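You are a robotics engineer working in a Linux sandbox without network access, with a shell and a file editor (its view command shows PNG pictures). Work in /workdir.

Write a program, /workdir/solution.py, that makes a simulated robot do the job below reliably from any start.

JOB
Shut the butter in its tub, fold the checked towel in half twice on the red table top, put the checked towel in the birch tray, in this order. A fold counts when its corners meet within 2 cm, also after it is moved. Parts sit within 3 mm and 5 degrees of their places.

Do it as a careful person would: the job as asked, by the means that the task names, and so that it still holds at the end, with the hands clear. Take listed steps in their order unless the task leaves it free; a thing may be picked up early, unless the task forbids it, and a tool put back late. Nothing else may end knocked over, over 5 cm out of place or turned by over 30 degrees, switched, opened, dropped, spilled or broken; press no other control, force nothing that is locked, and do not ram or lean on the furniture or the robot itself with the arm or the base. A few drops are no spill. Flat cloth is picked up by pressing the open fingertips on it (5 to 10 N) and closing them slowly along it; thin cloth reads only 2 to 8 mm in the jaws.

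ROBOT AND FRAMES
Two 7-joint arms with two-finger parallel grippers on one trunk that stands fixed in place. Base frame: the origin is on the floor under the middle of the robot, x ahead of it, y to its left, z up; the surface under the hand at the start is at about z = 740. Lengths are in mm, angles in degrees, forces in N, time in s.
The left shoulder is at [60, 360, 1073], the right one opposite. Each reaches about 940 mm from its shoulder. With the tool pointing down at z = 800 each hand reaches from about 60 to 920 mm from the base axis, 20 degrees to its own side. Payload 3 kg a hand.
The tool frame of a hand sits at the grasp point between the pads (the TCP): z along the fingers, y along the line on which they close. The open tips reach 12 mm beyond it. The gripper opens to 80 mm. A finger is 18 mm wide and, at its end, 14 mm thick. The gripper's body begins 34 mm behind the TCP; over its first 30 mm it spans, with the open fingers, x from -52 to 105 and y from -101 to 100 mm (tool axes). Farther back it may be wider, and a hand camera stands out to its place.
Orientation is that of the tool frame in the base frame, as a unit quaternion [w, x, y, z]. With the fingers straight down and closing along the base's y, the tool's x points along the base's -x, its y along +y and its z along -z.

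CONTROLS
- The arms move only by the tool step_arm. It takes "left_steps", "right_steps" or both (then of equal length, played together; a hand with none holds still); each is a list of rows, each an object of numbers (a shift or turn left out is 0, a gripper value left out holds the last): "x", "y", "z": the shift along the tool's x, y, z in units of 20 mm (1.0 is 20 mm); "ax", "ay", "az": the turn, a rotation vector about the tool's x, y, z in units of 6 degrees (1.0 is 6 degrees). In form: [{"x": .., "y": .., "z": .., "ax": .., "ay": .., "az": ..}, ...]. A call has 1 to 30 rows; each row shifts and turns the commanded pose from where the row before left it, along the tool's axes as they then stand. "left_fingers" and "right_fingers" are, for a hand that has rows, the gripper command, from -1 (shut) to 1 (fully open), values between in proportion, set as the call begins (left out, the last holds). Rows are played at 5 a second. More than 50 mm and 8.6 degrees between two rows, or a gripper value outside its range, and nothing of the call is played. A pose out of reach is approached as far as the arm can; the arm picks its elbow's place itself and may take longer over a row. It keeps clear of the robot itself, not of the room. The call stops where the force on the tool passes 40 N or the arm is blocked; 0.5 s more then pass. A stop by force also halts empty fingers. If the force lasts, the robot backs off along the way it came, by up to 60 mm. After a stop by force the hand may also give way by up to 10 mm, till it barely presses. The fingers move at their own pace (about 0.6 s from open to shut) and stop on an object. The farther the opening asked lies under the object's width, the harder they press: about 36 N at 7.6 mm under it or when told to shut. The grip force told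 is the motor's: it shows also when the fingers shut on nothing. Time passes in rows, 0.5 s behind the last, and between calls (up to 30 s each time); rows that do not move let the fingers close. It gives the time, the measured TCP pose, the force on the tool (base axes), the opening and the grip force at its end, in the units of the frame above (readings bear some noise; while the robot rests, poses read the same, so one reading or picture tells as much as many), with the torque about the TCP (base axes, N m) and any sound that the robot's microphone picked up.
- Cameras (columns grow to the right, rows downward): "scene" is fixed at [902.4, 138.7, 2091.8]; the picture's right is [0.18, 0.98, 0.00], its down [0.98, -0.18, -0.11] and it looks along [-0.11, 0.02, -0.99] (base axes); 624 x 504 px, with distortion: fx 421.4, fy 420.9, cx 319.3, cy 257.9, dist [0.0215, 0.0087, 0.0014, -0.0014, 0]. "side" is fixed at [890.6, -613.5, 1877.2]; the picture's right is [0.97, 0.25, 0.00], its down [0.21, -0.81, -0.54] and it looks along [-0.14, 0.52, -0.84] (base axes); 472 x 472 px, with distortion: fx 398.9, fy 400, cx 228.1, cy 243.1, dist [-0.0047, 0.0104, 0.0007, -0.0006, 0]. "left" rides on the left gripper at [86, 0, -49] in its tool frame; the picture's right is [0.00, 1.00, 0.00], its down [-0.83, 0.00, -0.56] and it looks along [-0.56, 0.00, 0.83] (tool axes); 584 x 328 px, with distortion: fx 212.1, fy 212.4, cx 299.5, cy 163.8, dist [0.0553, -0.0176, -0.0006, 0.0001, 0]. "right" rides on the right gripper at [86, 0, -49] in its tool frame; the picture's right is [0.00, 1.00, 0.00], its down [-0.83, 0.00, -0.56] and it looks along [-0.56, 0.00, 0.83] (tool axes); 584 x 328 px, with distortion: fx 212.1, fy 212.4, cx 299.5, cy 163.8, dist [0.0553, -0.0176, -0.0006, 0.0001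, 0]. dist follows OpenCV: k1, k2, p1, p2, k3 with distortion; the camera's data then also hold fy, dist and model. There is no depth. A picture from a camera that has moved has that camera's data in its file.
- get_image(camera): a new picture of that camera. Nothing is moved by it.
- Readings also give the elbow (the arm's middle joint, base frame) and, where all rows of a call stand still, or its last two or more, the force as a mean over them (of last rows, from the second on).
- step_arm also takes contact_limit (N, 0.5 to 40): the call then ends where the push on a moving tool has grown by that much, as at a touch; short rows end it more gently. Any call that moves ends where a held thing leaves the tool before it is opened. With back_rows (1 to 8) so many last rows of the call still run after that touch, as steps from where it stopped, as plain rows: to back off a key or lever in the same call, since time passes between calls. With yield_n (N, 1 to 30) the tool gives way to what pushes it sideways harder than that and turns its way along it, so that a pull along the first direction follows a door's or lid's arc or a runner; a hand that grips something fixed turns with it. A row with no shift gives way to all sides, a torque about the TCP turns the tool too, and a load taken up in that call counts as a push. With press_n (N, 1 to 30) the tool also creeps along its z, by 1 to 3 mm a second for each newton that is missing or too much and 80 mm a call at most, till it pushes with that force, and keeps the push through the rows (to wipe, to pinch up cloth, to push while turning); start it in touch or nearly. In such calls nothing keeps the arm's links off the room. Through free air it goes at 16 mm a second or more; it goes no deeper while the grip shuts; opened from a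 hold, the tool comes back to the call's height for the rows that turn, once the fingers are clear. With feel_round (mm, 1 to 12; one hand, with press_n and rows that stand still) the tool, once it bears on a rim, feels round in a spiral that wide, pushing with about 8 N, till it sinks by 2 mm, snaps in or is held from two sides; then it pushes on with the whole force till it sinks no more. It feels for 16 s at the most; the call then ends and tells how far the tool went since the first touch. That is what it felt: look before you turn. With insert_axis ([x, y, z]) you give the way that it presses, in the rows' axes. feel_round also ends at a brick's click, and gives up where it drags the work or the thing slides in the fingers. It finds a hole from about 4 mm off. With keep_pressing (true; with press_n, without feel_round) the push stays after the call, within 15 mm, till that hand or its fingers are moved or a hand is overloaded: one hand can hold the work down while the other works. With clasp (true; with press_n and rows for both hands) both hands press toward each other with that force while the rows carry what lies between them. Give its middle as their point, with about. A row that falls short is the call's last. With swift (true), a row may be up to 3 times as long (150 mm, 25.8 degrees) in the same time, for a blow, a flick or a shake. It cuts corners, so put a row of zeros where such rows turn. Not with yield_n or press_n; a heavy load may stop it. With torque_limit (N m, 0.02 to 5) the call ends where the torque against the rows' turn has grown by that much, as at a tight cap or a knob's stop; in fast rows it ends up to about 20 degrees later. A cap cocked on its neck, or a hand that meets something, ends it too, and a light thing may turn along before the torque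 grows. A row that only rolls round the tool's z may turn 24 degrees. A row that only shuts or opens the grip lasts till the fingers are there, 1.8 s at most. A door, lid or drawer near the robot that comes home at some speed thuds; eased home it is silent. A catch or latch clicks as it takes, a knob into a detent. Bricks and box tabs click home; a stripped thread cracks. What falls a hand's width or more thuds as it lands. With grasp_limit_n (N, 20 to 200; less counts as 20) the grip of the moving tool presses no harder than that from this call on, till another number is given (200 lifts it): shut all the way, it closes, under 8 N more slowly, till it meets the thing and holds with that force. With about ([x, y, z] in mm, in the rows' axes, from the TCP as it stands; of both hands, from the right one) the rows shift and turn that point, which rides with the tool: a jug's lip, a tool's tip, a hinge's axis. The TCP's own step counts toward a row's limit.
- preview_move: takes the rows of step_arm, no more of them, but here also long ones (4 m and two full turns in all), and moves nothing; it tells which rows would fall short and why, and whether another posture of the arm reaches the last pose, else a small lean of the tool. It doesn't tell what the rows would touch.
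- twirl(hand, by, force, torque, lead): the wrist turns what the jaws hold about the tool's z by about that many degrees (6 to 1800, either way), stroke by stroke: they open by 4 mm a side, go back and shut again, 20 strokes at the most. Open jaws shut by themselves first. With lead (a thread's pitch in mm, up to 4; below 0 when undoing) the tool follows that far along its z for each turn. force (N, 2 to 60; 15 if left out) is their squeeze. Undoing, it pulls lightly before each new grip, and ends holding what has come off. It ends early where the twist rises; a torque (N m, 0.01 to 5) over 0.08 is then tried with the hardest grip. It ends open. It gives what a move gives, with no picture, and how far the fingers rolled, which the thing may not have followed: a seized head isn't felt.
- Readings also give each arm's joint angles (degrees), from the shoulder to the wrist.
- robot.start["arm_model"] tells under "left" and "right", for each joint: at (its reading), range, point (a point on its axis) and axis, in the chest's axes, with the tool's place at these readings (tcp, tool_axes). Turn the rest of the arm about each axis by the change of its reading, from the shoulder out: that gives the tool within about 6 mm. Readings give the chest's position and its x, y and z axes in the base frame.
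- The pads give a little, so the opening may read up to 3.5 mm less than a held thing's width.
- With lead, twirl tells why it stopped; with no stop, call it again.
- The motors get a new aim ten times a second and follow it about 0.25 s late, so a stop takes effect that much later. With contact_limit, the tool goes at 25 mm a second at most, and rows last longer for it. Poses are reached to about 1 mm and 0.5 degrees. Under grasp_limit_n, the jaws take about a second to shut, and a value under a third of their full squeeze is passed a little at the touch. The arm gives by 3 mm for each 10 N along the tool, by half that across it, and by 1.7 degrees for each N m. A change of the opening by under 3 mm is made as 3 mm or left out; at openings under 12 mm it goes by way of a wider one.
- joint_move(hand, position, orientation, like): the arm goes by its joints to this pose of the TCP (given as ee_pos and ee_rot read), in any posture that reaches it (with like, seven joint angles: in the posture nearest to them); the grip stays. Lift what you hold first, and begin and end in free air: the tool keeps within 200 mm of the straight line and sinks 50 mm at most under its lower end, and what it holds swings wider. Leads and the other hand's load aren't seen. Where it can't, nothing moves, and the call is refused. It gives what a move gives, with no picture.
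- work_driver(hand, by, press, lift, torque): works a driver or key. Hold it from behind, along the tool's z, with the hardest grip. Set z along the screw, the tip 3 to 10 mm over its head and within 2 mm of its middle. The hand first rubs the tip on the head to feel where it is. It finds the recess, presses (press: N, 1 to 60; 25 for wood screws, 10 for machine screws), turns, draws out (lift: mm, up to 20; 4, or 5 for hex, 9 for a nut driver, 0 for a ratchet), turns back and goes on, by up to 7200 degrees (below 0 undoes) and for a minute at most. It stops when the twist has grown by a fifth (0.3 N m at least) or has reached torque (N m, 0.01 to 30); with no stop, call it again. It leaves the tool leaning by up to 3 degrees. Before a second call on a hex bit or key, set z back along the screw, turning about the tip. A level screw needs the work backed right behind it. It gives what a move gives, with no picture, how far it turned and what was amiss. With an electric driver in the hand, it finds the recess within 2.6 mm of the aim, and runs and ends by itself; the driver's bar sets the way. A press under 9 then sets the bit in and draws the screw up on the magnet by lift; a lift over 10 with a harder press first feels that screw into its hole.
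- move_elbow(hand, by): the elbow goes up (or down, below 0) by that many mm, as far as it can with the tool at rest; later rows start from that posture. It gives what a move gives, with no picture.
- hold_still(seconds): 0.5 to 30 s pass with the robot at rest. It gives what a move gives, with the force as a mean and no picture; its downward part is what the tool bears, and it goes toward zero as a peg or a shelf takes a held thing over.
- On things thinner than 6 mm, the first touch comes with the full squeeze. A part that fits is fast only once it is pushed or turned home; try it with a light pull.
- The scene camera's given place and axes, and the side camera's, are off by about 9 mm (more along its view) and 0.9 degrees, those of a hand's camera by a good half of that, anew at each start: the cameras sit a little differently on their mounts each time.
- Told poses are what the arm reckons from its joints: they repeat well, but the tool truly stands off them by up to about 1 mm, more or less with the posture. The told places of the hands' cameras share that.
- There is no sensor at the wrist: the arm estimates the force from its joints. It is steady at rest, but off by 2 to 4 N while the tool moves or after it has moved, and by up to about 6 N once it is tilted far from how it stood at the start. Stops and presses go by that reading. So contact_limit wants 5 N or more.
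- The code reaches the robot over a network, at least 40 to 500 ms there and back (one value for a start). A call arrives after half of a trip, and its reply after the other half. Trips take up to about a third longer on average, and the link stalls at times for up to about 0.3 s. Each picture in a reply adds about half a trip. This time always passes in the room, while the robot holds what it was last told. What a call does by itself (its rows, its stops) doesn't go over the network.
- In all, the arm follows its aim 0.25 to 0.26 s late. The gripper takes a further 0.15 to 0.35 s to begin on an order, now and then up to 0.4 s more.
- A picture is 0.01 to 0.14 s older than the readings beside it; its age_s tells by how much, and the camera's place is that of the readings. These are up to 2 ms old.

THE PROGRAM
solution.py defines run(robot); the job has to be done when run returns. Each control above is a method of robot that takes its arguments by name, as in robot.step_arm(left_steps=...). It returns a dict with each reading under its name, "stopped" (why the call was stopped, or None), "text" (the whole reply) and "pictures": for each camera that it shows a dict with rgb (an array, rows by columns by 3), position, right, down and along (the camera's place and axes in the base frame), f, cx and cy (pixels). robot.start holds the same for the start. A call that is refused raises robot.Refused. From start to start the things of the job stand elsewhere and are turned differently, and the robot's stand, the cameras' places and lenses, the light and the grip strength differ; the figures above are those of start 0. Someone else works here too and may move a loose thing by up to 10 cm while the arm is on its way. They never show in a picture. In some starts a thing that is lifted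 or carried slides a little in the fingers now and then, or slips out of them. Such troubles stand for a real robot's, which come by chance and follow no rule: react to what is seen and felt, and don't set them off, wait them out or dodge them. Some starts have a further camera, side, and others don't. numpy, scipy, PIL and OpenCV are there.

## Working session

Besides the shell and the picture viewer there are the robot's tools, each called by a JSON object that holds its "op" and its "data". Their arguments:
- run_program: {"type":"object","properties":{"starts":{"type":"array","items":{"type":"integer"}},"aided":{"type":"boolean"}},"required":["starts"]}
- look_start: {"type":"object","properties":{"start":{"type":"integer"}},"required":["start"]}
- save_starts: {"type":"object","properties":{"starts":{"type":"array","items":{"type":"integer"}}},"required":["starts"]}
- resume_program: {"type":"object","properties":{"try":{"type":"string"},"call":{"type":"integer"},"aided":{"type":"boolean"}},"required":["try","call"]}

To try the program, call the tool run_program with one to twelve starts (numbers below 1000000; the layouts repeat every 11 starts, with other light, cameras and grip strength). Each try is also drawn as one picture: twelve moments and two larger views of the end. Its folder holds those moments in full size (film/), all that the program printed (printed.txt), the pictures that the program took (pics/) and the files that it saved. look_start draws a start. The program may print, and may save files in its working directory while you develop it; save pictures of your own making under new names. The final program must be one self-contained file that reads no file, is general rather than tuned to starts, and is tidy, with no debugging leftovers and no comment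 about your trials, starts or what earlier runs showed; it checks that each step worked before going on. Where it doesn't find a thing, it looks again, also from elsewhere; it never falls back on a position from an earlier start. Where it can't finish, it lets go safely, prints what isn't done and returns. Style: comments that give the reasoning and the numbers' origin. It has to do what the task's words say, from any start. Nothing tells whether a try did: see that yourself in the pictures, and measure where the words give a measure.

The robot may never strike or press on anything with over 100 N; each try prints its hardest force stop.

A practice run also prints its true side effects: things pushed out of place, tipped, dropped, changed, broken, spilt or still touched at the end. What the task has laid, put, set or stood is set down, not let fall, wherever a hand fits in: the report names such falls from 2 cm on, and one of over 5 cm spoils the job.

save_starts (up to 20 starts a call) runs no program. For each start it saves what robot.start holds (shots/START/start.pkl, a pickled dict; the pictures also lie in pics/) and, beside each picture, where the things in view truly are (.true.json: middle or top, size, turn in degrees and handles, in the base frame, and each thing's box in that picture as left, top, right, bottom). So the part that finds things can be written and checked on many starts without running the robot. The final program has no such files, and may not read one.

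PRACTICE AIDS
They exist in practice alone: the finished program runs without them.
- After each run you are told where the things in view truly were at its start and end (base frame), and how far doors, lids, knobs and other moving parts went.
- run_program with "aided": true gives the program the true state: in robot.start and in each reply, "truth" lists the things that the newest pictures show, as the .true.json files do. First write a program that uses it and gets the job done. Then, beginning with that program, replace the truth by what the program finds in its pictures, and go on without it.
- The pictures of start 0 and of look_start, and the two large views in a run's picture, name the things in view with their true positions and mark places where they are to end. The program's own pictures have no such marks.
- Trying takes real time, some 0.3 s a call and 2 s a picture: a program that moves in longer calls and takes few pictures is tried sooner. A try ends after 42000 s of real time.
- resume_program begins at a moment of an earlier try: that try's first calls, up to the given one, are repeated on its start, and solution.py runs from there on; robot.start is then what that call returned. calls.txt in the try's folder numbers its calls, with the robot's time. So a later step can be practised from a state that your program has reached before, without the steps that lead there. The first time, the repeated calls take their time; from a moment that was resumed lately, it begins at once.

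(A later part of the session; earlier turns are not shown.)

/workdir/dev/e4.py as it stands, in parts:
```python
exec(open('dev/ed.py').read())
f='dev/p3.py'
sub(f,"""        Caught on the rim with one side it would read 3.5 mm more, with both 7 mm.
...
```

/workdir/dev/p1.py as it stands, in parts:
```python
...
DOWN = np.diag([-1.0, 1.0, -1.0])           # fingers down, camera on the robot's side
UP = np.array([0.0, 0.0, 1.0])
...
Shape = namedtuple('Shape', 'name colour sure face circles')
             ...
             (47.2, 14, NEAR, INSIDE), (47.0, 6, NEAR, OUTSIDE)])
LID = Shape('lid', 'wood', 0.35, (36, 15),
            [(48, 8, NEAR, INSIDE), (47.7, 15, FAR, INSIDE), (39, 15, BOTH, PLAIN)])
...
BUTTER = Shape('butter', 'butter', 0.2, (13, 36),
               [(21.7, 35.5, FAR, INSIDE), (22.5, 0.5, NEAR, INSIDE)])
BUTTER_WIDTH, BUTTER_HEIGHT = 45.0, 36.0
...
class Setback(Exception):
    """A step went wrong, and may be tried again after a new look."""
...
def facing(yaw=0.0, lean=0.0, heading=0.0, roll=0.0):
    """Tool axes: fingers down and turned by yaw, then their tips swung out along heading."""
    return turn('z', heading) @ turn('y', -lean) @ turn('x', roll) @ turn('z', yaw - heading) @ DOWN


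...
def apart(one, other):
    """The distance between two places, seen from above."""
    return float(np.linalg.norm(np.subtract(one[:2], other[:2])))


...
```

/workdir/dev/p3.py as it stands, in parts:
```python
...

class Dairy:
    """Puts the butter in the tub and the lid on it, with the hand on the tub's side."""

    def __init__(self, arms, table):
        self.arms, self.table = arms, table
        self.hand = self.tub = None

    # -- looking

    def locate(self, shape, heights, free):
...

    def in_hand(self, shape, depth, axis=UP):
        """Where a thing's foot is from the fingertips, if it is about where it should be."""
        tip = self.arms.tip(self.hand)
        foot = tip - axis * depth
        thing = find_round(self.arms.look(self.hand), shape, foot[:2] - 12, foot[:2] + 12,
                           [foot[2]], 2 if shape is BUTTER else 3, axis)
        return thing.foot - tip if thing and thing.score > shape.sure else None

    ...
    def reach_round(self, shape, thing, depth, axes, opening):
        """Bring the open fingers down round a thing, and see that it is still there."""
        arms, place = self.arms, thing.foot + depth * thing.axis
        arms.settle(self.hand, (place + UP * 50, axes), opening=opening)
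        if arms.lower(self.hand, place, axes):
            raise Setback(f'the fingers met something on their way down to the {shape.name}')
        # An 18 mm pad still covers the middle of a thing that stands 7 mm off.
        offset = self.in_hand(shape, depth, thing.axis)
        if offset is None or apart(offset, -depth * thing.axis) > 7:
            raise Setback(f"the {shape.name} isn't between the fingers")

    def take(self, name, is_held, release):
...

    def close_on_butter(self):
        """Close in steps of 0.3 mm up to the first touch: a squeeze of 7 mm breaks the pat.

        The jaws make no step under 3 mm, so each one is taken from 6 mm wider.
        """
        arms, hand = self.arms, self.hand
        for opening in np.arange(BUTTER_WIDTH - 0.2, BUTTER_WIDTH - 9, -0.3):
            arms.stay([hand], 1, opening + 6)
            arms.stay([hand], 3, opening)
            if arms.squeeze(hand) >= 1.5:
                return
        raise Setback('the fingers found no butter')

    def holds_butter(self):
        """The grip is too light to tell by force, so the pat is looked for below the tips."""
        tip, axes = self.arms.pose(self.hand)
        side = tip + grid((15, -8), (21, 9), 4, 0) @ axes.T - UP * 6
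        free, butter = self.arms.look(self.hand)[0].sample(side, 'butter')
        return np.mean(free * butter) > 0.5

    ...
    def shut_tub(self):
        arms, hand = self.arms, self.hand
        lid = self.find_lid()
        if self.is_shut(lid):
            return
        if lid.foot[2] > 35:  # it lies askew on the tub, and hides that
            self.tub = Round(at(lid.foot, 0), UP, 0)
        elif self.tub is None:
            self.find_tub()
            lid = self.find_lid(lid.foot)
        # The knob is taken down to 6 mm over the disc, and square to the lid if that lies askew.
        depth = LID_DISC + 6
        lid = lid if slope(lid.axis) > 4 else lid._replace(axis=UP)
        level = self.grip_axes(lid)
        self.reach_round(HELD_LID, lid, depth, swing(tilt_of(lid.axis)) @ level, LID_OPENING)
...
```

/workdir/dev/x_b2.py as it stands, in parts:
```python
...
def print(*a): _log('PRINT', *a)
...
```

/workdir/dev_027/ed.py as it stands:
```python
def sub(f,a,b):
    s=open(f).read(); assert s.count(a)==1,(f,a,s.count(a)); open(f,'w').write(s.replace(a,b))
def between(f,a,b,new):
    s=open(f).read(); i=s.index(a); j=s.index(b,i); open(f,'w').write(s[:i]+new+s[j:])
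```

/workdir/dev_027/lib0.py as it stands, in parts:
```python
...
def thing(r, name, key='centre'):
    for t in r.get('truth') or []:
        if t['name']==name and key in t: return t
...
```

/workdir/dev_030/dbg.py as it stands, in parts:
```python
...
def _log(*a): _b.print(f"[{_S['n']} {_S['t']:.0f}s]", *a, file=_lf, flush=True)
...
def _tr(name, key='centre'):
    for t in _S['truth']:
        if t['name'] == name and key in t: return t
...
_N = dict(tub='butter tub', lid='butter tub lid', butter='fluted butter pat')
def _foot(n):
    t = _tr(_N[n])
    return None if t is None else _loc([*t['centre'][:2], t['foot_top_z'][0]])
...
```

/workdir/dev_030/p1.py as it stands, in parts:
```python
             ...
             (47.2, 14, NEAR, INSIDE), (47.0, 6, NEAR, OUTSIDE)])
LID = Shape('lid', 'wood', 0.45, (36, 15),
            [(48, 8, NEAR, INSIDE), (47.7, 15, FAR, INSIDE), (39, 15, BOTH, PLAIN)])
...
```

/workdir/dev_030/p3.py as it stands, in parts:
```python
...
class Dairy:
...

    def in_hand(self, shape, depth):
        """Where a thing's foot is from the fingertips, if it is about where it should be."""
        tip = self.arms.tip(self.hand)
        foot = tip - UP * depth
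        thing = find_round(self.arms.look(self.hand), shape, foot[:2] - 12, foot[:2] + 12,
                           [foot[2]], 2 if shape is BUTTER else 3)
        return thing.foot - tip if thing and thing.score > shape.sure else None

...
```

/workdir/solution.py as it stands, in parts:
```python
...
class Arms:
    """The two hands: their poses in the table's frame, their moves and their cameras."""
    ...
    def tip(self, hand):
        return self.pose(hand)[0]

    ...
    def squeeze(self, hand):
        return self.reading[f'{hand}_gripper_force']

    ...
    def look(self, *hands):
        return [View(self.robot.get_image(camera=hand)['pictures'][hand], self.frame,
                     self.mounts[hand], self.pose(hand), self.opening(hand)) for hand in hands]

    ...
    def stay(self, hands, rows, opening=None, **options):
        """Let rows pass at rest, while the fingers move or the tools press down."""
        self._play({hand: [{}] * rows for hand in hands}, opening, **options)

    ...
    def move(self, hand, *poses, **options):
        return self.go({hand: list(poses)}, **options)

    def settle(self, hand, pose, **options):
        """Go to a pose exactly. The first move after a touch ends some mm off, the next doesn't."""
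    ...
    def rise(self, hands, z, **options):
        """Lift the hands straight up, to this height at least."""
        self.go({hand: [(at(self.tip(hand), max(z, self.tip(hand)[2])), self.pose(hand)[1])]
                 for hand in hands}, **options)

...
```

{"op": "run_program", "data": {"starts": [22,47,43,56,107,21,12,25,35,37], "aided": true}}

```text
start 22: the program ran to its end; ended at 74 s after 61 calls; force stops 0; side effects: fresh butter broken; picture: runs/034_start22/film.png
truly, at the start (base frame, mm): butter tub middle [840.0, 356.0, 770.0], turned -112.0 degrees; fluted butter pat middle [579.0, 287.0, 766.0], turned -77.0 degrees; butter tub lid middle [704.0, 378.0, 759.0], turned -96.0 degrees; checked towel middle [780.0, -5.0, 742.0], its own corners [[631.0, -233.0, 741.0], [929.0, -232.0, 741.0], [933.0, 224.0, 741.0], [625.0, 224.0, 741.0]], 98% lying open; red table top top [820.0, -55.0, 740.0], turned -90.0 degrees; birch tray top [799.0, -399.0, 745.0], turned -93.0 degrees; birch tray middle [799.0, -399.0, 754.0], turned -93.0 degrees
truly, at the end (base frame, mm): butter tub middle [840.0, 356.0, 770.0], turned -112.0 degrees; fluted butter pat middle [577.0, 285.0, 766.0], turned -81.0 degrees; butter tub lid middle [704.0, 378.0, 759.0], turned -96.0 degrees; checked towel middle [780.0, -5.0, 742.0], its own corners [[631.0, -233.0, 741.0], [929.0, -232.0, 741.0], [933.0, 224.0, 741.0], [625.0, 224.0, 741.0]], 98% lying open; red table top top [820.0, -55.0, 740.0], turned -90.0 degrees; birch tray top [799.0, -399.0, 745.0], turned -93.0 degrees; round butter board middle [579.0, 287.0, 744.0], turned -77.0 degrees; birch tray middle [799.0, -399.0, 754.0], turned -93.0 degrees

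start 47: the program ran to its end; ended at 48 s after 43 calls; force stops 0; side effects: fresh butter broken; picture: runs/034_start47/film.png
truly, at the start (base frame, mm): butter tub middle [850.0, 339.0, 770.0], turned -54.0 degrees; fluted butter pat middle [592.0, 304.0, 766.0], turned -72.0 degrees; butter tub lid middle [711.0, 342.0, 759.0], turned -90.0 degrees; checked towel middle [780.0, -5.0, 742.0], its own corners [[631.0, -233.0, 741.0], [929.0, -232.0, 741.0], [933.0, 224.0, 741.0], [625.0, 224.0, 741.0]], 98% lying open; red table top top [820.0, -55.0, 740.0], turned -90.0 degrees; birch tray top [765.0, -398.0, 745.0], turned -99.0 degrees; round butter board middle [592.0, 304.0, 744.0], turned -72.0 degrees; birch tray middle [765.0, -398.0, 754.0], turned -99.0 degrees
truly, at the end (base frame, mm): butter tub middle [850.0, 339.0, 770.0], turned -54.0 degrees; fluted butter pat middle [590.0, 304.0, 766.0], turned -72.0 degrees; butter tub lid middle [711.0, 342.0, 759.0], turned -90.0 degrees; checked towel middle [780.0, -5.0, 742.0], its own corners [[631.0, -233.0, 741.0], [929.0, -232.0, 741.0], [933.0, 224.0, 741.0], [625.0, 224.0, 741.0]], 98% lying open; red table top top [820.0, -55.0, 740.0], turned -90.0 degrees; birch tray top [765.0, -398.0, 745.0], turned -99.0 degrees; round butter board middle [592.0, 304.0, 744.0], turned -72.0 degrees; birch tray middle [765.0, -398.0, 754.0], turned -99.0 degrees

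start 43: the program ran to its end; ended at 104 s after 68 calls; force stops 0; side effects: fresh butter broken; picture: runs/034_start43/film.png
truly, at the start (base frame, mm): butter tub middle [851.0, 370.0, 770.0], turned -109.0 degrees; fluted butter pat middle [590.0, 354.0, 766.0], turned -101.0 degrees; butter tub lid middle [724.0, 372.0, 759.0], turned -87.0 degrees; checked towel middle [780.0, -5.0, 742.0], its own corners [[631.0, -233.0, 741.0], [929.0, -232.0, 741.0], [933.0, 224.0, 741.0], [625.0, 224.0, 741.0]], 98% lying open; red table top top [820.0, -55.0, 740.0], turned -90.0 degrees; birch tray top [769.0, -416.0, 745.0], turned -88.0 degrees; round butter board middle [590.0, 354.0, 744.0], turned -101.0 degrees; birch tray middle [769.0, -416.0, 754.0], turned -88.0 degrees
truly, at the end (base frame, mm): butter tub middle [851.0, 370.0, 770.0], turned -109.0 degrees; fluted butter pat middle [591.0, 356.0, 766.0], turned -99.0 degrees; butter tub lid middle [724.0, 372.0, 759.0], turned -87.0 degrees; checked towel middle [780.0, -5.0, 742.0], its own corners [[631.0, -233.0, 741.0], [929.0, -232.0, 741.0], [933.0, 224.0, 741.0], [625.0, 224.0, 741.0]], 98% lying open; red table top top [820.0, -55.0, 740.0], turned -90.0 degrees; birch tray top [769.0, -416.0, 745.0], turned -88.0 degrees; round butter board middle [590.0, 354.0, 744.0], turned -101.0 degrees; birch tray middle [769.0, -416.0, 754.0], turned -88.0 degrees

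start 56: the program ran to its end; ended at 93 s after 70 calls; force stops 0; side effects: fresh butter broken; picture: runs/034_start56/film.png
truly, at the start (base frame, mm): butter tub middle [860.0, 335.0, 770.0], turned -53.0 degrees; fluted butter pat middle [580.0, 341.0, 766.0], turned -80.0 degrees; butter tub lid middle [719.0, 302.0, 759.0], turned -82.0 degrees; checked towel middle [780.0, -5.0, 742.0], its own corners [[631.0, -233.0, 741.0], [929.0, -232.0, 741.0], [933.0, 224.0, 741.0], [625.0, 224.0, 741.0]], 98% lying open; red table top top [820.0, -55.0, 740.0], turned -90.0 degrees; birch tray top [810.0, -401.0, 745.0], turned -84.0 degrees; round butter board middle [580.0, 341.0, 744.0], turned -80.0 degrees; birch tray middle [810.0, -401.0, 754.0], turned -84.0 degrees
truly, at the end (base frame, mm): butter tub middle [860.0, 335.0, 770.0], turned -53.0 degrees; fluted butter pat middle [580.0, 340.0, 766.0], turned -81.0 degrees; butter tub lid middle [719.0, 302.0, 759.0], turned -82.0 degrees; checked towel middle [780.0, -5.0, 742.0], its own corners [[631.0, -233.0, 741.0], [929.0, -232.0, 741.0], [933.0, 224.0, 741.0], [625.0, 224.0, 741.0]], 98% lying open; red table top top [820.0, -55.0, 740.0], turned -90.0 degrees; birch tray top [810.0, -401.0, 745.0], turned -84.0 degrees; round butter board middle [580.0, 341.0, 744.0], turned -80.0 degrees; birch tray middle [810.0, -401.0, 754.0], turned -84.0 degrees

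start 107: the program ran to its end; ended at 65 s after 50 calls; force stops 0; side effects: fresh butter broken; picture: runs/034_start107/film.png
truly, at the start (base frame, mm): butter tub middle [862.0, 368.0, 770.0], turned -68.0 degrees; fluted butter pat middle [590.0, 306.0, 766.0], turned -119.0 degrees; butter tub lid middle [729.0, 362.0, 759.0], turned -79.0 degrees; checked towel middle [780.0, -5.0, 742.0], its own corners [[631.0, -233.0, 741.0], [929.0, -232.0, 741.0], [933.0, 224.0, 741.0], [625.0, 224.0, 741.0]], 98% lying open; red table top top [820.0, -55.0, 740.0], turned -90.0 degrees; birch tray top [692.0, -371.0, 745.0], turned -87.0 degrees; round butter board middle [590.0, 306.0, 744.0], turned -119.0 degrees; birch tray middle [692.0, -371.0, 754.0], turned -87.0 degrees
truly, at the end (base frame, mm): butter tub middle [862.0, 368.0, 770.0], turned -68.0 degrees; fluted butter pat middle [589.0, 306.0, 766.0], turned -117.0 degrees; butter tub lid middle [729.0, 362.0, 759.0], turned -79.0 degrees; checked towel middle [780.0, -5.0, 742.0], its own corners [[631.0, -233.0, 741.0], [929.0, -232.0, 741.0], [933.0, 224.0, 741.0], [625.0, 224.0, 741.0]], 98% lying open; red table top top [820.0, -55.0, 740.0], turned -90.0 degrees; birch tray top [692.0, -371.0, 745.0], turned -87.0 degrees; round butter board middle [590.0, 306.0, 744.0], turned -119.0 degrees; birch tray middle [692.0, -371.0, 754.0], turned -87.0 degrees

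start 21: the program ran to its end; ended at 101 s after 82 calls; force stops 0; side effects: none; picture: runs/034_start21/film.png
truly, at the start (base frame, mm): butter tub middle [851.0, 370.0, 770.0], turned -109.0 degrees; fluted butter pat middle [590.0, 354.0, 766.0], turned -101.0 degrees; butter tub lid middle [724.0, 372.0, 759.0], turned -87.0 degrees; checked towel middle [780.0, -5.0, 742.0], its own corners [[631.0, -233.0, 741.0], [929.0, -232.0, 741.0], [933.0, 224.0, 741.0], [625.0, 224.0, 741.0]], 98% lying open; red table top top [820.0, -55.0, 740.0], turned -90.0 degrees; birch tray top [769.0, -416.0, 745.0], turned -88.0 degrees; round butter board middle [590.0, 354.0, 744.0], turned -101.0 degrees; birch tray middle [769.0, -416.0, 754.0], turned -88.0 degrees
truly, at the end (base frame, mm): butter tub middle [851.0, 370.0, 770.0], turned -109.0 degrees; fluted butter pat middle [591.0, 356.0, 766.0], turned -102.0 degrees; butter tub lid middle [724.0, 372.0, 759.0], turned -87.0 degrees; checked towel middle [780.0, -5.0, 742.0], its own corners [[631.0, -233.0, 741.0], [929.0, -232.0, 741.0], [933.0, 224.0, 741.0], [625.0, 224.0, 741.0]], 98% lying open; red table top top [820.0, -55.0, 740.0], turned -90.0 degrees; birch tray top [769.0, -416.0, 745.0], turned -88.0 degrees; round butter board middle [590.0, 354.0, 744.0], turned -101.0 degrees; birch tray middle [769.0, -416.0, 754.0], turned -88.0 degrees

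start 12: the program ran to its end; ended at 241 s after 170 calls; force stops 0; side effects: fresh butter broken; picture: runs/034_start12/film.png
truly, at the start (base frame, mm): butter tub middle [860.0, 335.0, 770.0], turned -53.0 degrees; fluted butter pat middle [580.0, 341.0, 766.0], turned -80.0 degrees; butter tub lid middle [719.0, 302.0, 759.0], turned -82.0 degrees; checked towel middle [780.0, -5.0, 742.0], its own corners [[631.0, -233.0, 741.0], [929.0, -232.0, 741.0], [933.0, 224.0, 741.0], [625.0, 224.0, 741.0]], 98% lying open; red table top top [820.0, -55.0, 740.0], turned -90.0 degrees; birch tray top [810.0, -401.0, 745.0], turned -84.0 degrees; round butter board middle [580.0, 341.0, 744.0], turned -80.0 degrees; birch tray middle [810.0, -401.0, 754.0], turned -84.0 degrees
truly, at the end (base frame, mm): butter tub middle [860.0, 335.0, 770.0], turned -53.0 degrees; fluted butter pat middle [579.0, 341.0, 766.0], turned -71.0 degrees; butter tub lid middle [719.0, 302.0, 759.0], turned -82.0 degrees; checked towel middle [780.0, -5.0, 742.0], its own corners [[631.0, -233.0, 741.0], [929.0, -232.0, 741.0], [933.0, 224.0, 741.0], [625.0, 224.0, 741.0]], 98% lying open; red table top top [820.0, -55.0, 740.0], turned -90.0 degrees; birch tray top [810.0, -401.0, 745.0], turned -84.0 degrees; round butter board middle [580.0, 341.0, 744.0], turned -80.0 degrees; birch tray middle [810.0, -401.0, 754.0], turned -84.0 degrees

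start 25: the program ran to its end; ended at 278 s after 170 calls; force stops 0; side effects: fresh butter broken; picture: runs/034_start25/film.png
truly, at the start (base frame, mm): butter tub middle [850.0, 339.0, 770.0], turned -54.0 degrees; fluted butter pat middle [592.0, 304.0, 766.0], turned -72.0 degrees; butter tub lid middle [711.0, 342.0, 759.0], turned -90.0 degrees; checked towel middle [780.0, -5.0, 742.0], its own corners [[631.0, -233.0, 741.0], [929.0, -232.0, 741.0], [933.0, 224.0, 741.0], [625.0, 224.0, 741.0]], 98% lying open; red table top top [820.0, -55.0, 740.0], turned -90.0 degrees; birch tray top [765.0, -398.0, 745.0], turned -99.0 degrees; birch tray middle [765.0, -398.0, 754.0], turned -99.0 degrees
truly, at the end (base frame, mm): butter tub middle [850.0, 339.0, 770.0], turned -54.0 degrees; fluted butter pat middle [593.0, 305.0, 766.0], turned -72.0 degrees; butter tub lid middle [711.0, 342.0, 759.0], turned -90.0 degrees; checked towel middle [780.0, -5.0, 742.0], its own corners [[631.0, -233.0, 741.0], [929.0, -232.0, 741.0], [933.0, 224.0, 741.0], [625.0, 224.0, 741.0]], 98% lying open; red table top top [820.0, -55.0, 740.0], turned -90.0 degrees; birch tray top [765.0, -398.0, 745.0], turned -99.0 degrees; round butter board middle [592.0, 304.0, 744.0], turned -72.0 degrees; birch tray middle [765.0, -398.0, 754.0], turned -99.0 degrees

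start 35: the program ran to its end; ended at 320 s after 217 calls; force stops 0; side effects: fresh butter broken; picture: runs/034_start35/film.png
truly, at the start (base frame, mm): butter tub middle [848.0, 311.0, 770.0], turned -70.0 degrees; fluted butter pat middle [583.0, 322.0, 766.0], turned -89.0 degrees; butter tub lid middle [713.0, 372.0, 759.0], turned -81.0 degrees; checked towel middle [780.0, -5.0, 742.0], its own corners [[631.0, -233.0, 741.0], [929.0, -232.0, 741.0], [933.0, 224.0, 741.0], [625.0, 224.0, 741.0]], 98% lying open; red table top top [820.0, -55.0, 740.0], turned -90.0 degrees; birch tray top [711.0, -382.0, 745.0], turned -92.0 degrees; round butter board middle [583.0, 322.0, 744.0], turned -89.0 degrees
truly, at the end (base frame, mm): butter tub middle [848.0, 311.0, 770.0], turned -70.0 degrees; fluted butter pat middle [583.0, 322.0, 766.0], turned -90.0 degrees; butter tub lid middle [713.0, 372.0, 759.0], turned -81.0 degrees; checked towel middle [780.0, -5.0, 742.0], its own corners [[631.0, -233.0, 741.0], [929.0, -232.0, 741.0], [933.0, 224.0, 741.0], [625.0, 224.0, 741.0]], 98% lying open; red table top top [820.0, -55.0, 740.0], turned -90.0 degrees; birch tray top [711.0, -382.0, 745.0], turned -92.0 degrees; round butter board middle [583.0, 322.0, 744.0], turned -89.0 degrees

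start 37: the program ran to its end; ended at 180 s after 124 calls; force stops 0; side effects: none; picture: runs/034_start37/film.png
truly, at the start (base frame, mm): butter tub middle [853.0, 336.0, 770.0], turned -69.0 degrees; fluted butter pat middle [583.0, 374.0, 766.0], turned -94.0 degrees; butter tub lid middle [711.0, 365.0, 759.0], turned -83.0 degrees; checked towel middle [780.0, -5.0, 742.0], its own corners [[631.0, -233.0, 741.0], [929.0, -232.0, 741.0], [933.0, 224.0, 741.0], [625.0, 224.0, 741.0]], 98% lying open; red table top top [820.0, -55.0, 740.0], turned -90.0 degrees; birch tray top [728.0, -390.0, 745.0], turned -76.0 degrees; round butter board middle [583.0, 374.0, 744.0], turned -94.0 degrees; birch tray middle [728.0, -390.0, 754.0], turned -76.0 degrees
truly, at the end (base frame, mm): butter tub middle [853.0, 336.0, 770.0], turned -69.0 degrees; fluted butter pat middle [584.0, 376.0, 766.0], turned -107.0 degrees; butter tub lid middle [711.0, 365.0, 759.0], turned -83.0 degrees; checked towel middle [780.0, -5.0, 742.0], its own corners [[631.0, -233.0, 741.0], [929.0, -232.0, 741.0], [933.0, 224.0, 741.0], [625.0, 224.0, 741.0]], 98% lying open; red table top top [820.0, -55.0, 740.0], turned -90.0 degrees; birch tray top [728.0, -390.0, 745.0], turned -76.0 degrees; round butter board middle [583.0, 374.0, 744.0], turned -94.0 degrees; birch tray middle [728.0, -390.0, 754.0], turned -76.0 degrees
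```

```bash
cd /workdir; cp dev/final_a.py solution.py; python3 - <<'E'
import glob,re
for d in sorted(glob.glob('runs/034_*')):
    out=[]
    for l in open(d+'/log.txt'):
        p=l.split()
        if p[2]=='FMAX': out.append('F'+p[3])
        if p[2]=='YAW': out.append('\n   Y')
        if p[2]=='C':
            w,m,o1,f1,dt,o,f=map(float,p[3:10]); 
            s=f"{w:.0f}{'m' if m else ''}:{o:.1f}/{f:.0f}" if abs(o-o1)<0.4 else f"{w:.0f}{'m' if m else ''}:{o1:.1f}/{f1:.0f}>{o:.1f}/{f:.0f}"
            out.append(s.replace(f'{w:.0f}',str(int(w)),1)+('!' if 'STOP' in l else '')+('*' if 'BAD' in l else ''))
    t=' '.join(out); print(d[9:],'\n'.join(x if len(x)<150 else x[:100]+' .. '+x[-45:] for x in t.split('\n')))
E
```

```text
start107 F30.9 
   Y 42:42.8/2 41:41.6/4 40:35.3/18>40.7/0!* 
   Y 39:36.9/28>39.5/0!* 
   Y 42m:42.6/0* 
   Y 41m:41.6/0*
start12 F32.5 
   Y 42:42.7/2! 41:42.3/3 40:41.5/5 39:41.1/7 42m:42.7/2 41m:42.3/3 40m:41.7/5 39m:41.1/7 42:42.7/2  .. 42.7/2 41:41.8/3>42.2/3! 40:41.5/6 39:41.1/6 
   Y 42m:42.7/2! 41m:42.3/3 40m:41.7/5 39m:41.1/7 42:42.7/2 41:42.3/3 40:41.7/5 39:41.1/7 42m:42.7/2 ..  42m:42.7/2 41m:42.2/4 40m:41.5/5 39m:41.1/7 
   Y 42:42.8/3 41:36.6/19>41.7/0!* 
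   Y 40:41.7/4 39:41.1/6 42m:42.7/1 41m:40.6/37>41.7/0!*
start21 F15.4 
   Y 42:43.0/2 41:42.7/3 40:42.3/3 39:42.0/5 42m:40.2/15!* 
   Y 41m:42.3/2>42.7/3 40m:42.3/4 39m:42.0/5 42:40.2/15!* 
   Y 41:42.7/3 40:42.3/5 39:42.0/5 42m:41.3/17>40.2/15!* 
   Y 41m:42.7/4 40m:42.3/5 39m:42.0/5 42:40.2/15!*
start22 F28.1 
   Y 42:42.6/3 41:41.7/4 40:37.5/25>40.6/0!* 
   Y 39:40.6/9 42m:41.7/4 41m:41.4/5! 40m:41.7/4 39m:34.7/18>39.8/0!* 
   Y 42:42.8/0* 
   Y 41:41.7/0*
start25 F26.2 
   Y 42:43.0/3 41:42.0/5 40:41.8/6 39:41.3/9 42m:43.0/3 41m:42.2/4 40m:42.0/5 39m:41.3/8 42:43.0/3 4 .. .3/8 42:43.0/2 41:42.2/4 40:42.0/6 39:41.3/8 
   Y 42m:43.0/3 41m:42.2/4 40m:42.0/6 39m:41.3/8 42:43.0/3 41:42.0/5 40:41.8/6 39:41.3/9 42m:43.0/3  ..  42m:43.0/4 41m:42.0/5 40m:41.8/6 39m:41.3/9 
   Y 42:42.7/2 41:37.2/18>41.0/0!* 
   Y 40:41.5/5 39:41.3/6 42m:43.0/2 41m:37.2/17>41.0/0!*
start35 F28.6 
   Y 42:42.8/2 41:42.1/5 40:41.8/6 39:41.4/7 42m:42.8/2 41m:42.1/4 40m:41.8/6 39m:41.4/7 42:42.8/2 4 .. .4/7 42:42.8/2 41:42.1/4 40:41.8/6 39:41.4/6 
   Y 42m:42.8/2 41m:42.1/5 40m:41.8/6 39m:41.4/7 42:42.8/3 41:42.1/4 40:41.8/7 39:41.4/7 42m:42.8/2  ..  42m:42.8/2 41m:42.1/4 40m:41.8/6 39m:41.4/7 
   Y 42:42.8/2 41:37.4/22>41.0/0!* 
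   Y 40:41.4/5 39:41.0/7 42m:42.8/2 41m:42.5/3 40m:41.8/5 39m:41.4/7 42:42.8/2 41:42.1/3! 40:41.8/5  .. 5/3 40:41.8/4 39:41.4/6 42m:42.8/1 41m:42.5/3
start37 F14.4 
   Y 42:39.4/14>42.9/0!* 
   Y 41:42.0/3 40:41.8/4 39:41.2/5 42m:42.9/1 41m:42.0/3 40m:41.8/4 39m:41.2/7 42:42.9/1 41:42.0/3 4 .. 9/1 41:42.0/3 40:41.5/5 39:41.2/6 42m:42.9/1 
   Y 41m:42.0/3 40m:41.8/3 39m:40.9/6 42:42.6/2 41:41.8/3 40:41.2/5>41.8/4 39:40.9/6 42m:39.4/14>42.9/0!* 
   Y 41m:41.8/3 40m:38.0/14!*
start43 F33.9 
   Y 42:42.9/2 41:41.6/5! 40:41.9/5 39:40.8/11 42m:41.9/6 41m:36.7/21>41.6/0!* 
   Y 40m:41.6/5 39m:41.3/7 42:42.9/2 41:36.7/22>41.6/0!* 
   Y 40:40.5/1* 
   Y 39:38.1/8!*
start47 F31.7 
   Y 42:36.7/16>42.7/0!* 
   Y 41:36.2/17>41.6/0!* 
   Y 40:40.5/0* 
   Y 39:39.4/1*
start56 F23.8 
   Y 42:42.9/0* 
   Y 41:41.8/4 40:41.2/5 39:41.2/6 42m:42.9/2 41m:41.8/4 40m:41.2/5 39m:41.2/6 42:42.9/2 41:41.8/4 40:38.0/21>40.3/0!* 
   Y 39:40.0/2* 
   Y 42m:42.9/0*
```

```bash
cd /workdir; cat > dev/x_b.py <<'E'
def run(robot):
    def B(r):
        return [(t['centre'], t['yaw'], t['tilt']) for t in r.get('truth') or [] if 'pat' in t['name']]
    r = robot.twirl(hand='left', by=-6, force=4, lead=-1)
    print(r['time_s'], r['left_grip_width'], r['left_gripper_force'], r['left_ee_pos'], r['stopped'], r['text'].splitlines()[-2:])
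    r = robot.hold_still(seconds=1); print(r['left_grip_width'], r['left_gripper_force'])
    r = robot.get_image(camera='left'); print(B(r))
    r = robot.step_arm(left_steps=[{}] * 2, left_fingers=0.5); print(r['left_grip_width'])
E
cp dev/x_b.py solution.py
```

```text
(no output)
```

{"op": "resume_program", "data": {"try": "031_start107", "call": 45, "aided": true}}

```text
start 107: the program ran to its end; ended at 73 s after 4 calls; force stops 0; side effects: fresh butter broken; picture: runs/035_start107/film.png
truly, at the start (base frame, mm): butter tub middle [862.0, 368.0, 770.0], turned -68.0 degrees; fluted butter pat middle [590.0, 306.0, 766.0], turned -119.0 degrees; butter tub lid middle [729.0, 362.0, 759.0], turned -79.0 degrees; checked towel middle [780.0, -5.0, 742.0], its own corners [[631.0, -233.0, 741.0], [929.0, -232.0, 741.0], [933.0, 224.0, 741.0], [625.0, 224.0, 741.0]], 98% lying open; red table top top [820.0, -55.0, 740.0], turned -90.0 degrees; birch tray top [692.0, -371.0, 745.0], turned -87.0 degrees; round butter board middle [590.0, 306.0, 744.0], turned -119.0 degrees; birch tray middle [692.0, -371.0, 754.0], turned -87.0 degrees
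truly, at the end (base frame, mm): butter tub middle [862.0, 368.0, 770.0], turned -68.0 degrees; fluted butter pat middle [590.0, 307.0, 766.0], turned -114.0 degrees; butter tub lid middle [729.0, 362.0, 759.0], turned -79.0 degrees; checked towel middle [780.0, -5.0, 742.0], its own corners [[631.0, -233.0, 741.0], [929.0, -232.0, 741.0], [933.0, 224.0, 741.0], [625.0, 224.0, 741.0]], 98% lying open; red table top top [820.0, -55.0, 740.0], turned -90.0 degrees; birch tray top [692.0, -371.0, 745.0], turned -87.0 degrees; round butter board middle [590.0, 306.0, 744.0], turned -119.0 degrees; birch tray middle [692.0, -371.0, 754.0], turned -87.0 degrees
70.0 53.0 0.2 [588.7, 306.5, 783.6] None ['fingers rolled: -6.0', 'strokes: 1']
53.0 0.0
[([590.0, 307.0, 766.0], -114.0, 0)]
60.0
```

```bash
cd /workdir; python3 - <<'E'
exec(open('dev/ed.py').read())
between('dev/p3.py','    def close_on_butter(self):','    def holds_butter(self):','''    def close_on_butter(self):
        """Close in steps of 0.3 mm up to the lightest grip that holds: 20 N would break the pat.

        The jaws make no step under 3 mm, so each one is taken from 6 mm wider. Where they stall
        short of the opening asked they may press with those 20 N, so no step too many is made.
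        """
        arms, hand = self.arms, self.hand
        for opening in np.arange(BUTTER_WIDTH - 0.2, BUTTER_WIDTH - 9, -0.3):
            arms.stay([hand], 1, opening + 6)
            arms.stay([hand], 3, opening)
            # Pressed in by 1.4 mm, the 50 g pat bears about 1 N, which may read as 0.6.
            pressed_in = arms.opening(hand) < BUTTER_WIDTH - 1.4
            if arms.squeeze(hand) >= (0.6 if pressed_in else 1.5):
                return
        raise Setback('the fingers found no butter')

''')
sub('dev/p3.py','''        # An 18 mm pad still covers the middle of a thing that stands 7 mm off.
        offset = self.in_hand(shape, depth, thing.axis)
        if offset is None or apart(offset, -depth * thing.axis) > 7:
            raise Setback(f"the {shape.name} isn't between the fingers")
''','''        # An 18 mm pad still covers the middle of a thing that stands 7 mm off. On the tub the
        # lid's edge can't be told from the hoops this close, and the grip itself has to tell.
        if not on_tub(thing):
            offset = self.in_hand(shape, depth)
            if offset is None or apart(offset, (0, 0)) > 7:
                raise Setback(f"the {shape.name} isn't between the fingers")
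''')
sub('dev/p3.py','''        if lid.foot[2] > 35:  # it lies askew on the tub, and hides that
''','''        if on_tub(lid):  # it lies askew, and hides the tub
''')
sub('dev/p3.py','''class Dairy:
''','''def on_tub(thing):
    return thing.foot[2] > 35


class Dairy:
''')
# the tilt of in_hand is no longer needed
sub('dev/p3.py','''    def in_hand(self, shape, depth, axis=UP):''','''    def in_hand(self, shape, depth):''')
sub('dev/p3.py',"foot = tip - axis * depth","foot = tip - UP * depth")
sub('dev/p3.py',"2 if shape is BUTTER else 3, axis)","2 if shape is BUTTER else 3)")
E
cp dev_030/p1.py dev/p1.py; python3 - <<'E'
exec(open('/workdir/dev/ed.py').read())
sub('/workdir/dev/p1.py',"LID = Shape('lid', 'wood', 0.45, (36, 15),","LID = Shape('lid', 'wood', 0.35, (36, 15),")
E
cat > dev/x_b3.py <<'E'

# ---- experiment: repeated light grips on the butter
def print(*a): _log('PRINT', *a)
_steps = []
_st2 = Arms.stay
def _stay2(s, hands, rows, opening=None, **o):
    t = s.reading['time_s']; _st2(s, hands, rows, opening, **o)
    if rows == 3: _steps.append('%.1f:%.1f/%.1f(%.1f)' % (opening, s.opening('left'), s.squeeze('left'), s.reading['time_s'] - t))
Arms.stay = _stay2
def _run(robot):
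    arms = Arms(robot); h = 'left'; D = Dairy(arms, None); D.hand = h
    arms.move(h, (np.array([620., 320, 200]), DOWN), opening=63)
    for yaw in (0, -90, -45, -135):
        arms.look(h); b = _foot('butter'); ax = facing(yaw)
        arms.move(h, (b + UP * 70, ax), opening=63)
        arms.look(h); b = _foot('butter')
        arms.settle(h, (b + UP * 23, ax), opening=63)
        for k in range(3):
            arms.look(h); b = _foot('butter'); p = arms.tip(h)
            if apart(b, p) > 5 or abs(b[2] - p[2] + 23) > 3: _log('OFF', b - p); break
            _steps.clear(); D.close_on_butter(); g = ' '.join(_steps)
            arms.move(h, (p + UP * 12, ax), step=15)
            arms.move(h, *[(p + [x, 0, 12], ax) for x in (-15, 15) * 5 + (0,)], step=25)
            robot.hold_still(seconds=3); arms.look(h)
            _log('G', g, '| held', _foot('butter') - arms.tip(h), _tr(_N['butter'])['tilt'], arms.opening(h), arms.squeeze(h))
            arms.move(h, (p + UP * 0.7, ax), step=6); arms.stay([h], 2, 63)
        arms.rise([h], 90)
E
cat dev/p[1-4].py dev/dbg.py dev/x_b3.py > solution.py; python3 -c "import solution"; rm -f log.txt
```

```text
(no output)
```

{"op": "run_program", "data": {"starts": [22,47,43,56,107,21,37,12], "aided": true}}

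```text
start 22: the program ran to its end; ended at 380 s after 246 calls; force stops 0; side effects: none; picture: runs/036_start22/film.png
truly, at the start (base frame, mm): butter tub middle [840.0, 356.0, 770.0], turned -112.0 degrees; fluted butter pat middle [579.0, 287.0, 766.0], turned -77.0 degrees; butter tub lid middle [704.0, 378.0, 759.0], turned -96.0 degrees; checked towel middle [780.0, -5.0, 742.0], its own corners [[631.0, -233.0, 741.0], [929.0, -232.0, 741.0], [933.0, 224.0, 741.0], [625.0, 224.0, 741.0]], 98% lying open; red table top top [820.0, -55.0, 740.0], turned -90.0 degrees; birch tray top [799.0, -399.0, 745.0], turned -93.0 degrees; birch tray middle [799.0, -399.0, 754.0], turned -93.0 degrees
truly, at the end (base frame, mm): butter tub middle [840.0, 356.0, 770.0], turned -112.0 degrees; fluted butter pat middle [578.0, 287.0, 766.0], turned -77.0 degrees; butter tub lid middle [704.0, 378.0, 759.0], turned -96.0 degrees; checked towel middle [780.0, -5.0, 742.0], its own corners [[631.0, -233.0, 741.0], [929.0, -232.0, 741.0], [933.0, 224.0, 741.0], [625.0, 224.0, 741.0]], 98% lying open; red table top top [820.0, -55.0, 740.0], turned -90.0 degrees; birch tray top [799.0, -399.0, 745.0], turned -93.0 degrees; round butter board middle [579.0, 287.0, 744.0], turned -77.0 degrees; birch tray middle [799.0, -399.0, 754.0], turned -93.0 degrees

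start 47: the program ran to its end; ended at 427 s after 288 calls; force stops 0; side effects: fresh butter broken; picture: runs/036_start47/film.png
truly, at the start (base frame, mm): butter tub middle [850.0, 339.0, 770.0], turned -54.0 degrees; fluted butter pat middle [592.0, 304.0, 766.0], turned -72.0 degrees; butter tub lid middle [711.0, 342.0, 759.0], turned -90.0 degrees; checked towel middle [780.0, -5.0, 742.0], its own corners [[631.0, -233.0, 741.0], [929.0, -232.0, 741.0], [933.0, 224.0, 741.0], [625.0, 224.0, 741.0]], 98% lying open; red table top top [820.0, -55.0, 740.0], turned -90.0 degrees; birch tray top [765.0, -398.0, 745.0], turned -99.0 degrees; round butter board middle [592.0, 304.0, 744.0], turned -72.0 degrees; birch tray middle [765.0, -398.0, 754.0], turned -99.0 degrees
truly, at the end (base frame, mm): butter tub middle [850.0, 339.0, 770.0], turned -54.0 degrees; fluted butter pat middle [586.0, 301.0, 765.0], turned -69.0 degrees; butter tub lid middle [711.0, 342.0, 759.0], turned -90.0 degrees; checked towel middle [780.0, -5.0, 742.0], its own corners [[631.0, -233.0, 741.0], [929.0, -232.0, 741.0], [933.0, 224.0, 741.0], [625.0, 224.0, 741.0]], 98% lying open; red table top top [820.0, -55.0, 740.0], turned -90.0 degrees; birch tray top [765.0, -398.0, 745.0], turned -99.0 degrees; round butter board middle [592.0, 304.0, 744.0], turned -72.0 degrees; birch tray middle [765.0, -398.0, 754.0], turned -99.0 degrees

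start 43: the program ran to its end; ended at 484 s after 271 calls; force stops 0; side effects: none; picture: runs/036_start43/film.png
truly, at the start (base frame, mm): butter tub middle [851.0, 370.0, 770.0], turned -109.0 degrees; fluted butter pat middle [590.0, 354.0, 766.0], turned -101.0 degrees; butter tub lid middle [724.0, 372.0, 759.0], turned -87.0 degrees; checked towel middle [780.0, -5.0, 742.0], its own corners [[631.0, -233.0, 741.0], [929.0, -232.0, 741.0], [933.0, 224.0, 741.0], [625.0, 224.0, 741.0]], 98% lying open; red table top top [820.0, -55.0, 740.0], turned -90.0 degrees; birch tray top [769.0, -416.0, 745.0], turned -88.0 degrees; round butter board middle [590.0, 354.0, 744.0], turned -101.0 degrees; birch tray middle [769.0, -416.0, 754.0], turned -88.0 degrees
truly, at the end (base frame, mm): butter tub middle [851.0, 370.0, 770.0], turned -109.0 degrees; fluted butter pat middle [586.0, 354.0, 766.0], turned -101.0 degrees; butter tub lid middle [724.0, 372.0, 759.0], turned -87.0 degrees; checked towel middle [780.0, -5.0, 742.0], its own corners [[631.0, -233.0, 741.0], [929.0, -232.0, 741.0], [933.0, 224.0, 741.0], [625.0, 224.0, 741.0]], 98% lying open; red table top top [820.0, -55.0, 740.0], turned -90.0 degrees; birch tray top [769.0, -416.0, 745.0], turned -88.0 degrees; round butter board middle [590.0, 354.0, 744.0], turned -101.0 degrees; birch tray middle [769.0, -416.0, 754.0], turned -88.0 degrees

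start 56: the program ran to its end; ended at 412 s after 277 calls; force stops 0; side effects: none; picture: runs/036_start56/film.png
truly, at the start (base frame, mm): butter tub middle [860.0, 335.0, 770.0], turned -53.0 degrees; fluted butter pat middle [580.0, 341.0, 766.0], turned -80.0 degrees; butter tub lid middle [719.0, 302.0, 759.0], turned -82.0 degrees; checked towel middle [780.0, -5.0, 742.0], its own corners [[631.0, -233.0, 741.0], [929.0, -232.0, 741.0], [933.0, 224.0, 741.0], [625.0, 224.0, 741.0]], 98% lying open; red table top top [820.0, -55.0, 740.0], turned -90.0 degrees; birch tray top [810.0, -401.0, 745.0], turned -84.0 degrees; round butter board middle [580.0, 341.0, 744.0], turned -80.0 degrees; birch tray middle [810.0, -401.0, 754.0], turned -84.0 degrees
truly, at the end (base frame, mm): butter tub middle [860.0, 335.0, 770.0], turned -53.0 degrees; fluted butter pat middle [577.0, 340.0, 766.0], turned -73.0 degrees; butter tub lid middle [719.0, 302.0, 759.0], turned -82.0 degrees; checked towel middle [780.0, -5.0, 742.0], its own corners [[631.0, -233.0, 741.0], [929.0, -232.0, 741.0], [933.0, 224.0, 741.0], [625.0, 224.0, 741.0]], 98% lying open; red table top top [820.0, -55.0, 740.0], turned -90.0 degrees; birch tray top [810.0, -401.0, 745.0], turned -84.0 degrees; round butter board middle [580.0, 341.0, 744.0], turned -80.0 degrees; birch tray middle [810.0, -401.0, 754.0], turned -84.0 degrees

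start 107: the program ran to its end; ended at 378 s after 232 calls; force stops 0; side effects: fresh butter broken; picture: runs/036_start107/film.png
truly, at the start (base frame, mm): butter tub middle [862.0, 368.0, 770.0], turned -68.0 degrees; fluted butter pat middle [590.0, 306.0, 766.0], turned -119.0 degrees; butter tub lid middle [729.0, 362.0, 759.0], turned -79.0 degrees; checked towel middle [780.0, -5.0, 742.0], its own corners [[631.0, -233.0, 741.0], [929.0, -232.0, 741.0], [933.0, 224.0, 741.0], [625.0, 224.0, 741.0]], 98% lying open; red table top top [820.0, -55.0, 740.0], turned -90.0 degrees; birch tray top [692.0, -371.0, 745.0], turned -87.0 degrees; round butter board middle [590.0, 306.0, 744.0], turned -119.0 degrees; birch tray middle [692.0, -371.0, 754.0], turned -87.0 degrees
truly, at the end (base frame, mm): butter tub middle [862.0, 368.0, 770.0], turned -68.0 degrees; fluted butter pat middle [600.0, 300.0, 765.0], turned -84.0 degrees; butter tub lid middle [729.0, 362.0, 759.0], turned -79.0 degrees; checked towel middle [780.0, -5.0, 742.0], its own corners [[631.0, -233.0, 741.0], [929.0, -232.0, 741.0], [933.0, 224.0, 741.0], [625.0, 224.0, 741.0]], 98% lying open; red table top top [820.0, -55.0, 740.0], turned -90.0 degrees; birch tray top [692.0, -371.0, 745.0], turned -87.0 degrees; round butter board middle [590.0, 306.0, 744.0], turned -119.0 degrees; birch tray middle [692.0, -371.0, 754.0], turned -87.0 degrees

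start 21: the program ran to its end; ended at 339 s after 231 calls; force stops 0; side effects: none; picture: runs/036_start21/film.png
truly, at the start (base frame, mm): butter tub middle [851.0, 370.0, 770.0], turned -109.0 degrees; fluted butter pat middle [590.0, 354.0, 766.0], turned -101.0 degrees; butter tub lid middle [724.0, 372.0, 759.0], turned -87.0 degrees; checked towel middle [780.0, -5.0, 742.0], its own corners [[631.0, -233.0, 741.0], [929.0, -232.0, 741.0], [933.0, 224.0, 741.0], [625.0, 224.0, 741.0]], 98% lying open; red table top top [820.0, -55.0, 740.0], turned -90.0 degrees; birch tray top [769.0, -416.0, 745.0], turned -88.0 degrees; round butter board middle [590.0, 354.0, 744.0], turned -101.0 degrees; birch tray middle [769.0, -416.0, 754.0], turned -88.0 degrees
truly, at the end (base frame, mm): butter tub middle [851.0, 370.0, 770.0], turned -109.0 degrees; fluted butter pat middle [590.0, 357.0, 766.0], turned -114.0 degrees; butter tub lid middle [724.0, 372.0, 759.0], turned -87.0 degrees; checked towel middle [780.0, -5.0, 742.0], its own corners [[631.0, -233.0, 741.0], [929.0, -232.0, 741.0], [933.0, 224.0, 741.0], [625.0, 224.0, 741.0]], 98% lying open; red table top top [820.0, -55.0, 740.0], turned -90.0 degrees; birch tray top [769.0, -416.0, 745.0], turned -88.0 degrees; round butter board middle [590.0, 354.0, 744.0], turned -101.0 degrees; birch tray middle [769.0, -416.0, 754.0], turned -88.0 degrees

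start 37: the program ran to its end; ended at 360 s after 222 calls; force stops 0; side effects: none; picture: runs/036_start37/film.png
truly, at the start (base frame, mm): butter tub middle [853.0, 336.0, 770.0], turned -69.0 degrees; fluted butter pat middle [583.0, 374.0, 766.0], turned -94.0 degrees; butter tub lid middle [711.0, 365.0, 759.0], turned -83.0 degrees; checked towel middle [780.0, -5.0, 742.0], its own corners [[631.0, -233.0, 741.0], [929.0, -232.0, 741.0], [933.0, 224.0, 741.0], [625.0, 224.0, 741.0]], 98% lying open; red table top top [820.0, -55.0, 740.0], turned -90.0 degrees; birch tray top [728.0, -390.0, 745.0], turned -76.0 degrees; round butter board middle [583.0, 374.0, 744.0], turned -94.0 degrees; birch tray middle [728.0, -390.0, 754.0], turned -76.0 degrees
truly, at the end (base frame, mm): butter tub middle [853.0, 336.0, 770.0], turned -69.0 degrees; fluted butter pat middle [578.0, 378.0, 766.0], turned -53.0 degrees; butter tub lid middle [711.0, 365.0, 759.0], turned -83.0 degrees; checked towel middle [780.0, -5.0, 742.0], its own corners [[631.0, -233.0, 741.0], [929.0, -232.0, 741.0], [933.0, 224.0, 741.0], [625.0, 224.0, 741.0]], 98% lying open; red table top top [820.0, -55.0, 740.0], turned -90.0 degrees; birch tray top [728.0, -390.0, 745.0], turned -76.0 degrees; round butter board middle [583.0, 374.0, 744.0], turned -94.0 degrees; birch tray middle [728.0, -390.0, 754.0], turned -76.0 degrees

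start 12: the program ran to its end; ended at 447 s after 288 calls; force stops 0; side effects: none; picture: runs/036_start12/film.png
truly, at the start (base frame, mm): butter tub middle [860.0, 335.0, 770.0], turned -53.0 degrees; fluted butter pat middle [580.0, 341.0, 766.0], turned -80.0 degrees; butter tub lid middle [719.0, 302.0, 759.0], turned -82.0 degrees; checked towel middle [780.0, -5.0, 742.0], its own corners [[631.0, -233.0, 741.0], [929.0, -232.0, 741.0], [933.0, 224.0, 741.0], [625.0, 224.0, 741.0]], 98% lying open; red table top top [820.0, -55.0, 740.0], turned -90.0 degrees; birch tray top [810.0, -401.0, 745.0], turned -84.0 degrees; round butter board middle [580.0, 341.0, 744.0], turned -80.0 degrees; birch tray middle [810.0, -401.0, 754.0], turned -84.0 degrees
truly, at the end (base frame, mm): butter tub middle [860.0, 335.0, 770.0], turned -53.0 degrees; fluted butter pat middle [578.0, 342.0, 766.0], turned -79.0 degrees; butter tub lid middle [719.0, 302.0, 759.0], turned -82.0 degrees; checked towel middle [780.0, -5.0, 742.0], its own corners [[631.0, -233.0, 741.0], [929.0, -232.0, 741.0], [933.0, 224.0, 741.0], [625.0, 224.0, 741.0]], 98% lying open; red table top top [820.0, -55.0, 740.0], turned -90.0 degrees; birch tray top [810.0, -401.0, 745.0], turned -84.0 degrees; round butter board middle [580.0, 341.0, 744.0], turned -80.0 degrees; birch tray middle [810.0, -401.0, 754.0], turned -84.0 degrees
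```

```bash
cd /workdir; cp dev/final_a.py solution.py; python3 - <<'E'
import glob,re
for d in sorted(glob.glob('runs/036_*')):
    out=[]
    for l in open(d+'/log.txt'):
        p=l.split()
        if len(p)<3: continue
        if p[2]=='OFF': out.append('OFF')
        if p[2]=='G':
            st=l.split(' G ')[1].split(' | ')[0].split(); z=float(re.search(r'held \[(.*)\]',l).group(1).split()[2])
            out.append(re.sub(r'\(.*\)','',st[-1])+('' if abs(z+23)<2.5 else f'[z{z:.0f}]'))
    print(d[9:],' '.join(out))
E
```

```text
start107 43.6:43.3/0.7 43.6:43.5/0.6 43.3:43.1/2.0 43.3:42.0/3.9 40.3:40.5/1.3 40.6:40.5/0.9 42.7:42.8/0.6[z-35] OFF 43.3:43.1/1.3 43.3:43.5/0.8[z-36] OFF
start12 43.3:43.4/1.3 43.3:43.5/0.9 43.3:41.8/4.1 43.3:43.2/0.6 43.6:43.4/0.9 43.0:43.0/1.3 43.6:43.5/1.1 41.8:41.7/0.8 41.2:41.1/1.4 43.6:43.5/1.0 41.8:41.7/1.0 42.1:41.7/0.6
start21 43.3:42.3/2.7 43.3:43.4/0.8 43.3:42.3/3.0 43.3:43.4/1.2 43.3:42.3/2.9 43.3:42.3/3.1 43.6:42.7/3.5 43.0:43.4/1.6 43.0:43.4/1.6 43.6:42.7/3.2 43.3:40.2/13.6[z-36] OFF
start22 43.6:43.4/1.9 43.3:43.1/1.7 43.3:42.0/3.9 43.6:43.4/0.9 43.3:43.4/1.9 43.3:42.0/4.0 43.3:42.0/4.5 43.3:42.3/3.4 43.3:42.0/3.7 43.3:42.3/3.9 43.3:42.0/4.3 43.3:42.3/4.3
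start37 43.3:43.5/0.7[z-34] 43.0:42.9/0.8 43.0:43.2/0.6[z-36] 43.6:43.5/0.8 43.3:43.2/1.0 43.3:42.3/2.5 43.3:43.5/0.6[z-35] OFF 43.0:42.9/0.9 42.7:42.9/1.1 43.0:42.9/1.0[z-36]
start43 43.6:43.5/1.3 43.6:43.5/1.0 43.3:43.2/1.3 43.6:43.5/1.4 43.6:43.5/0.6 43.3:43.2/1.8 43.6:43.5/0.6 42.1:41.9/1.2 42.1:42.1/1.1 43.6:43.5/1.5 41.8:41.9/1.5 42.1:42.1/0.7
start47 43.6:43.5/1.2 43.6:42.4/4.0 43.9:43.7/1.5 43.6:42.4/4.0 40.3:40.2/1.4 40.9:39.4/3.8 42.1:40.5/3.5 41.8:41.6/0.6 41.8:42.1/1.0[z-36] 43.6:41.9/2.7 42.7:43.2/0.6[z-36] OFF
start56 43.3:43.2/0.9 43.6:43.5/0.6 43.3:42.0/3.3[z-26] 43.0:41.8/3.9 43.3:43.2/1.2 41.8:41.5/1.0 43.0:42.9/0.8 43.3:43.2/0.6 42.7:42.6/0.6 42.4:42.3/1.5 42.7:42.6/0.8 43.0:42.9/0.8
```

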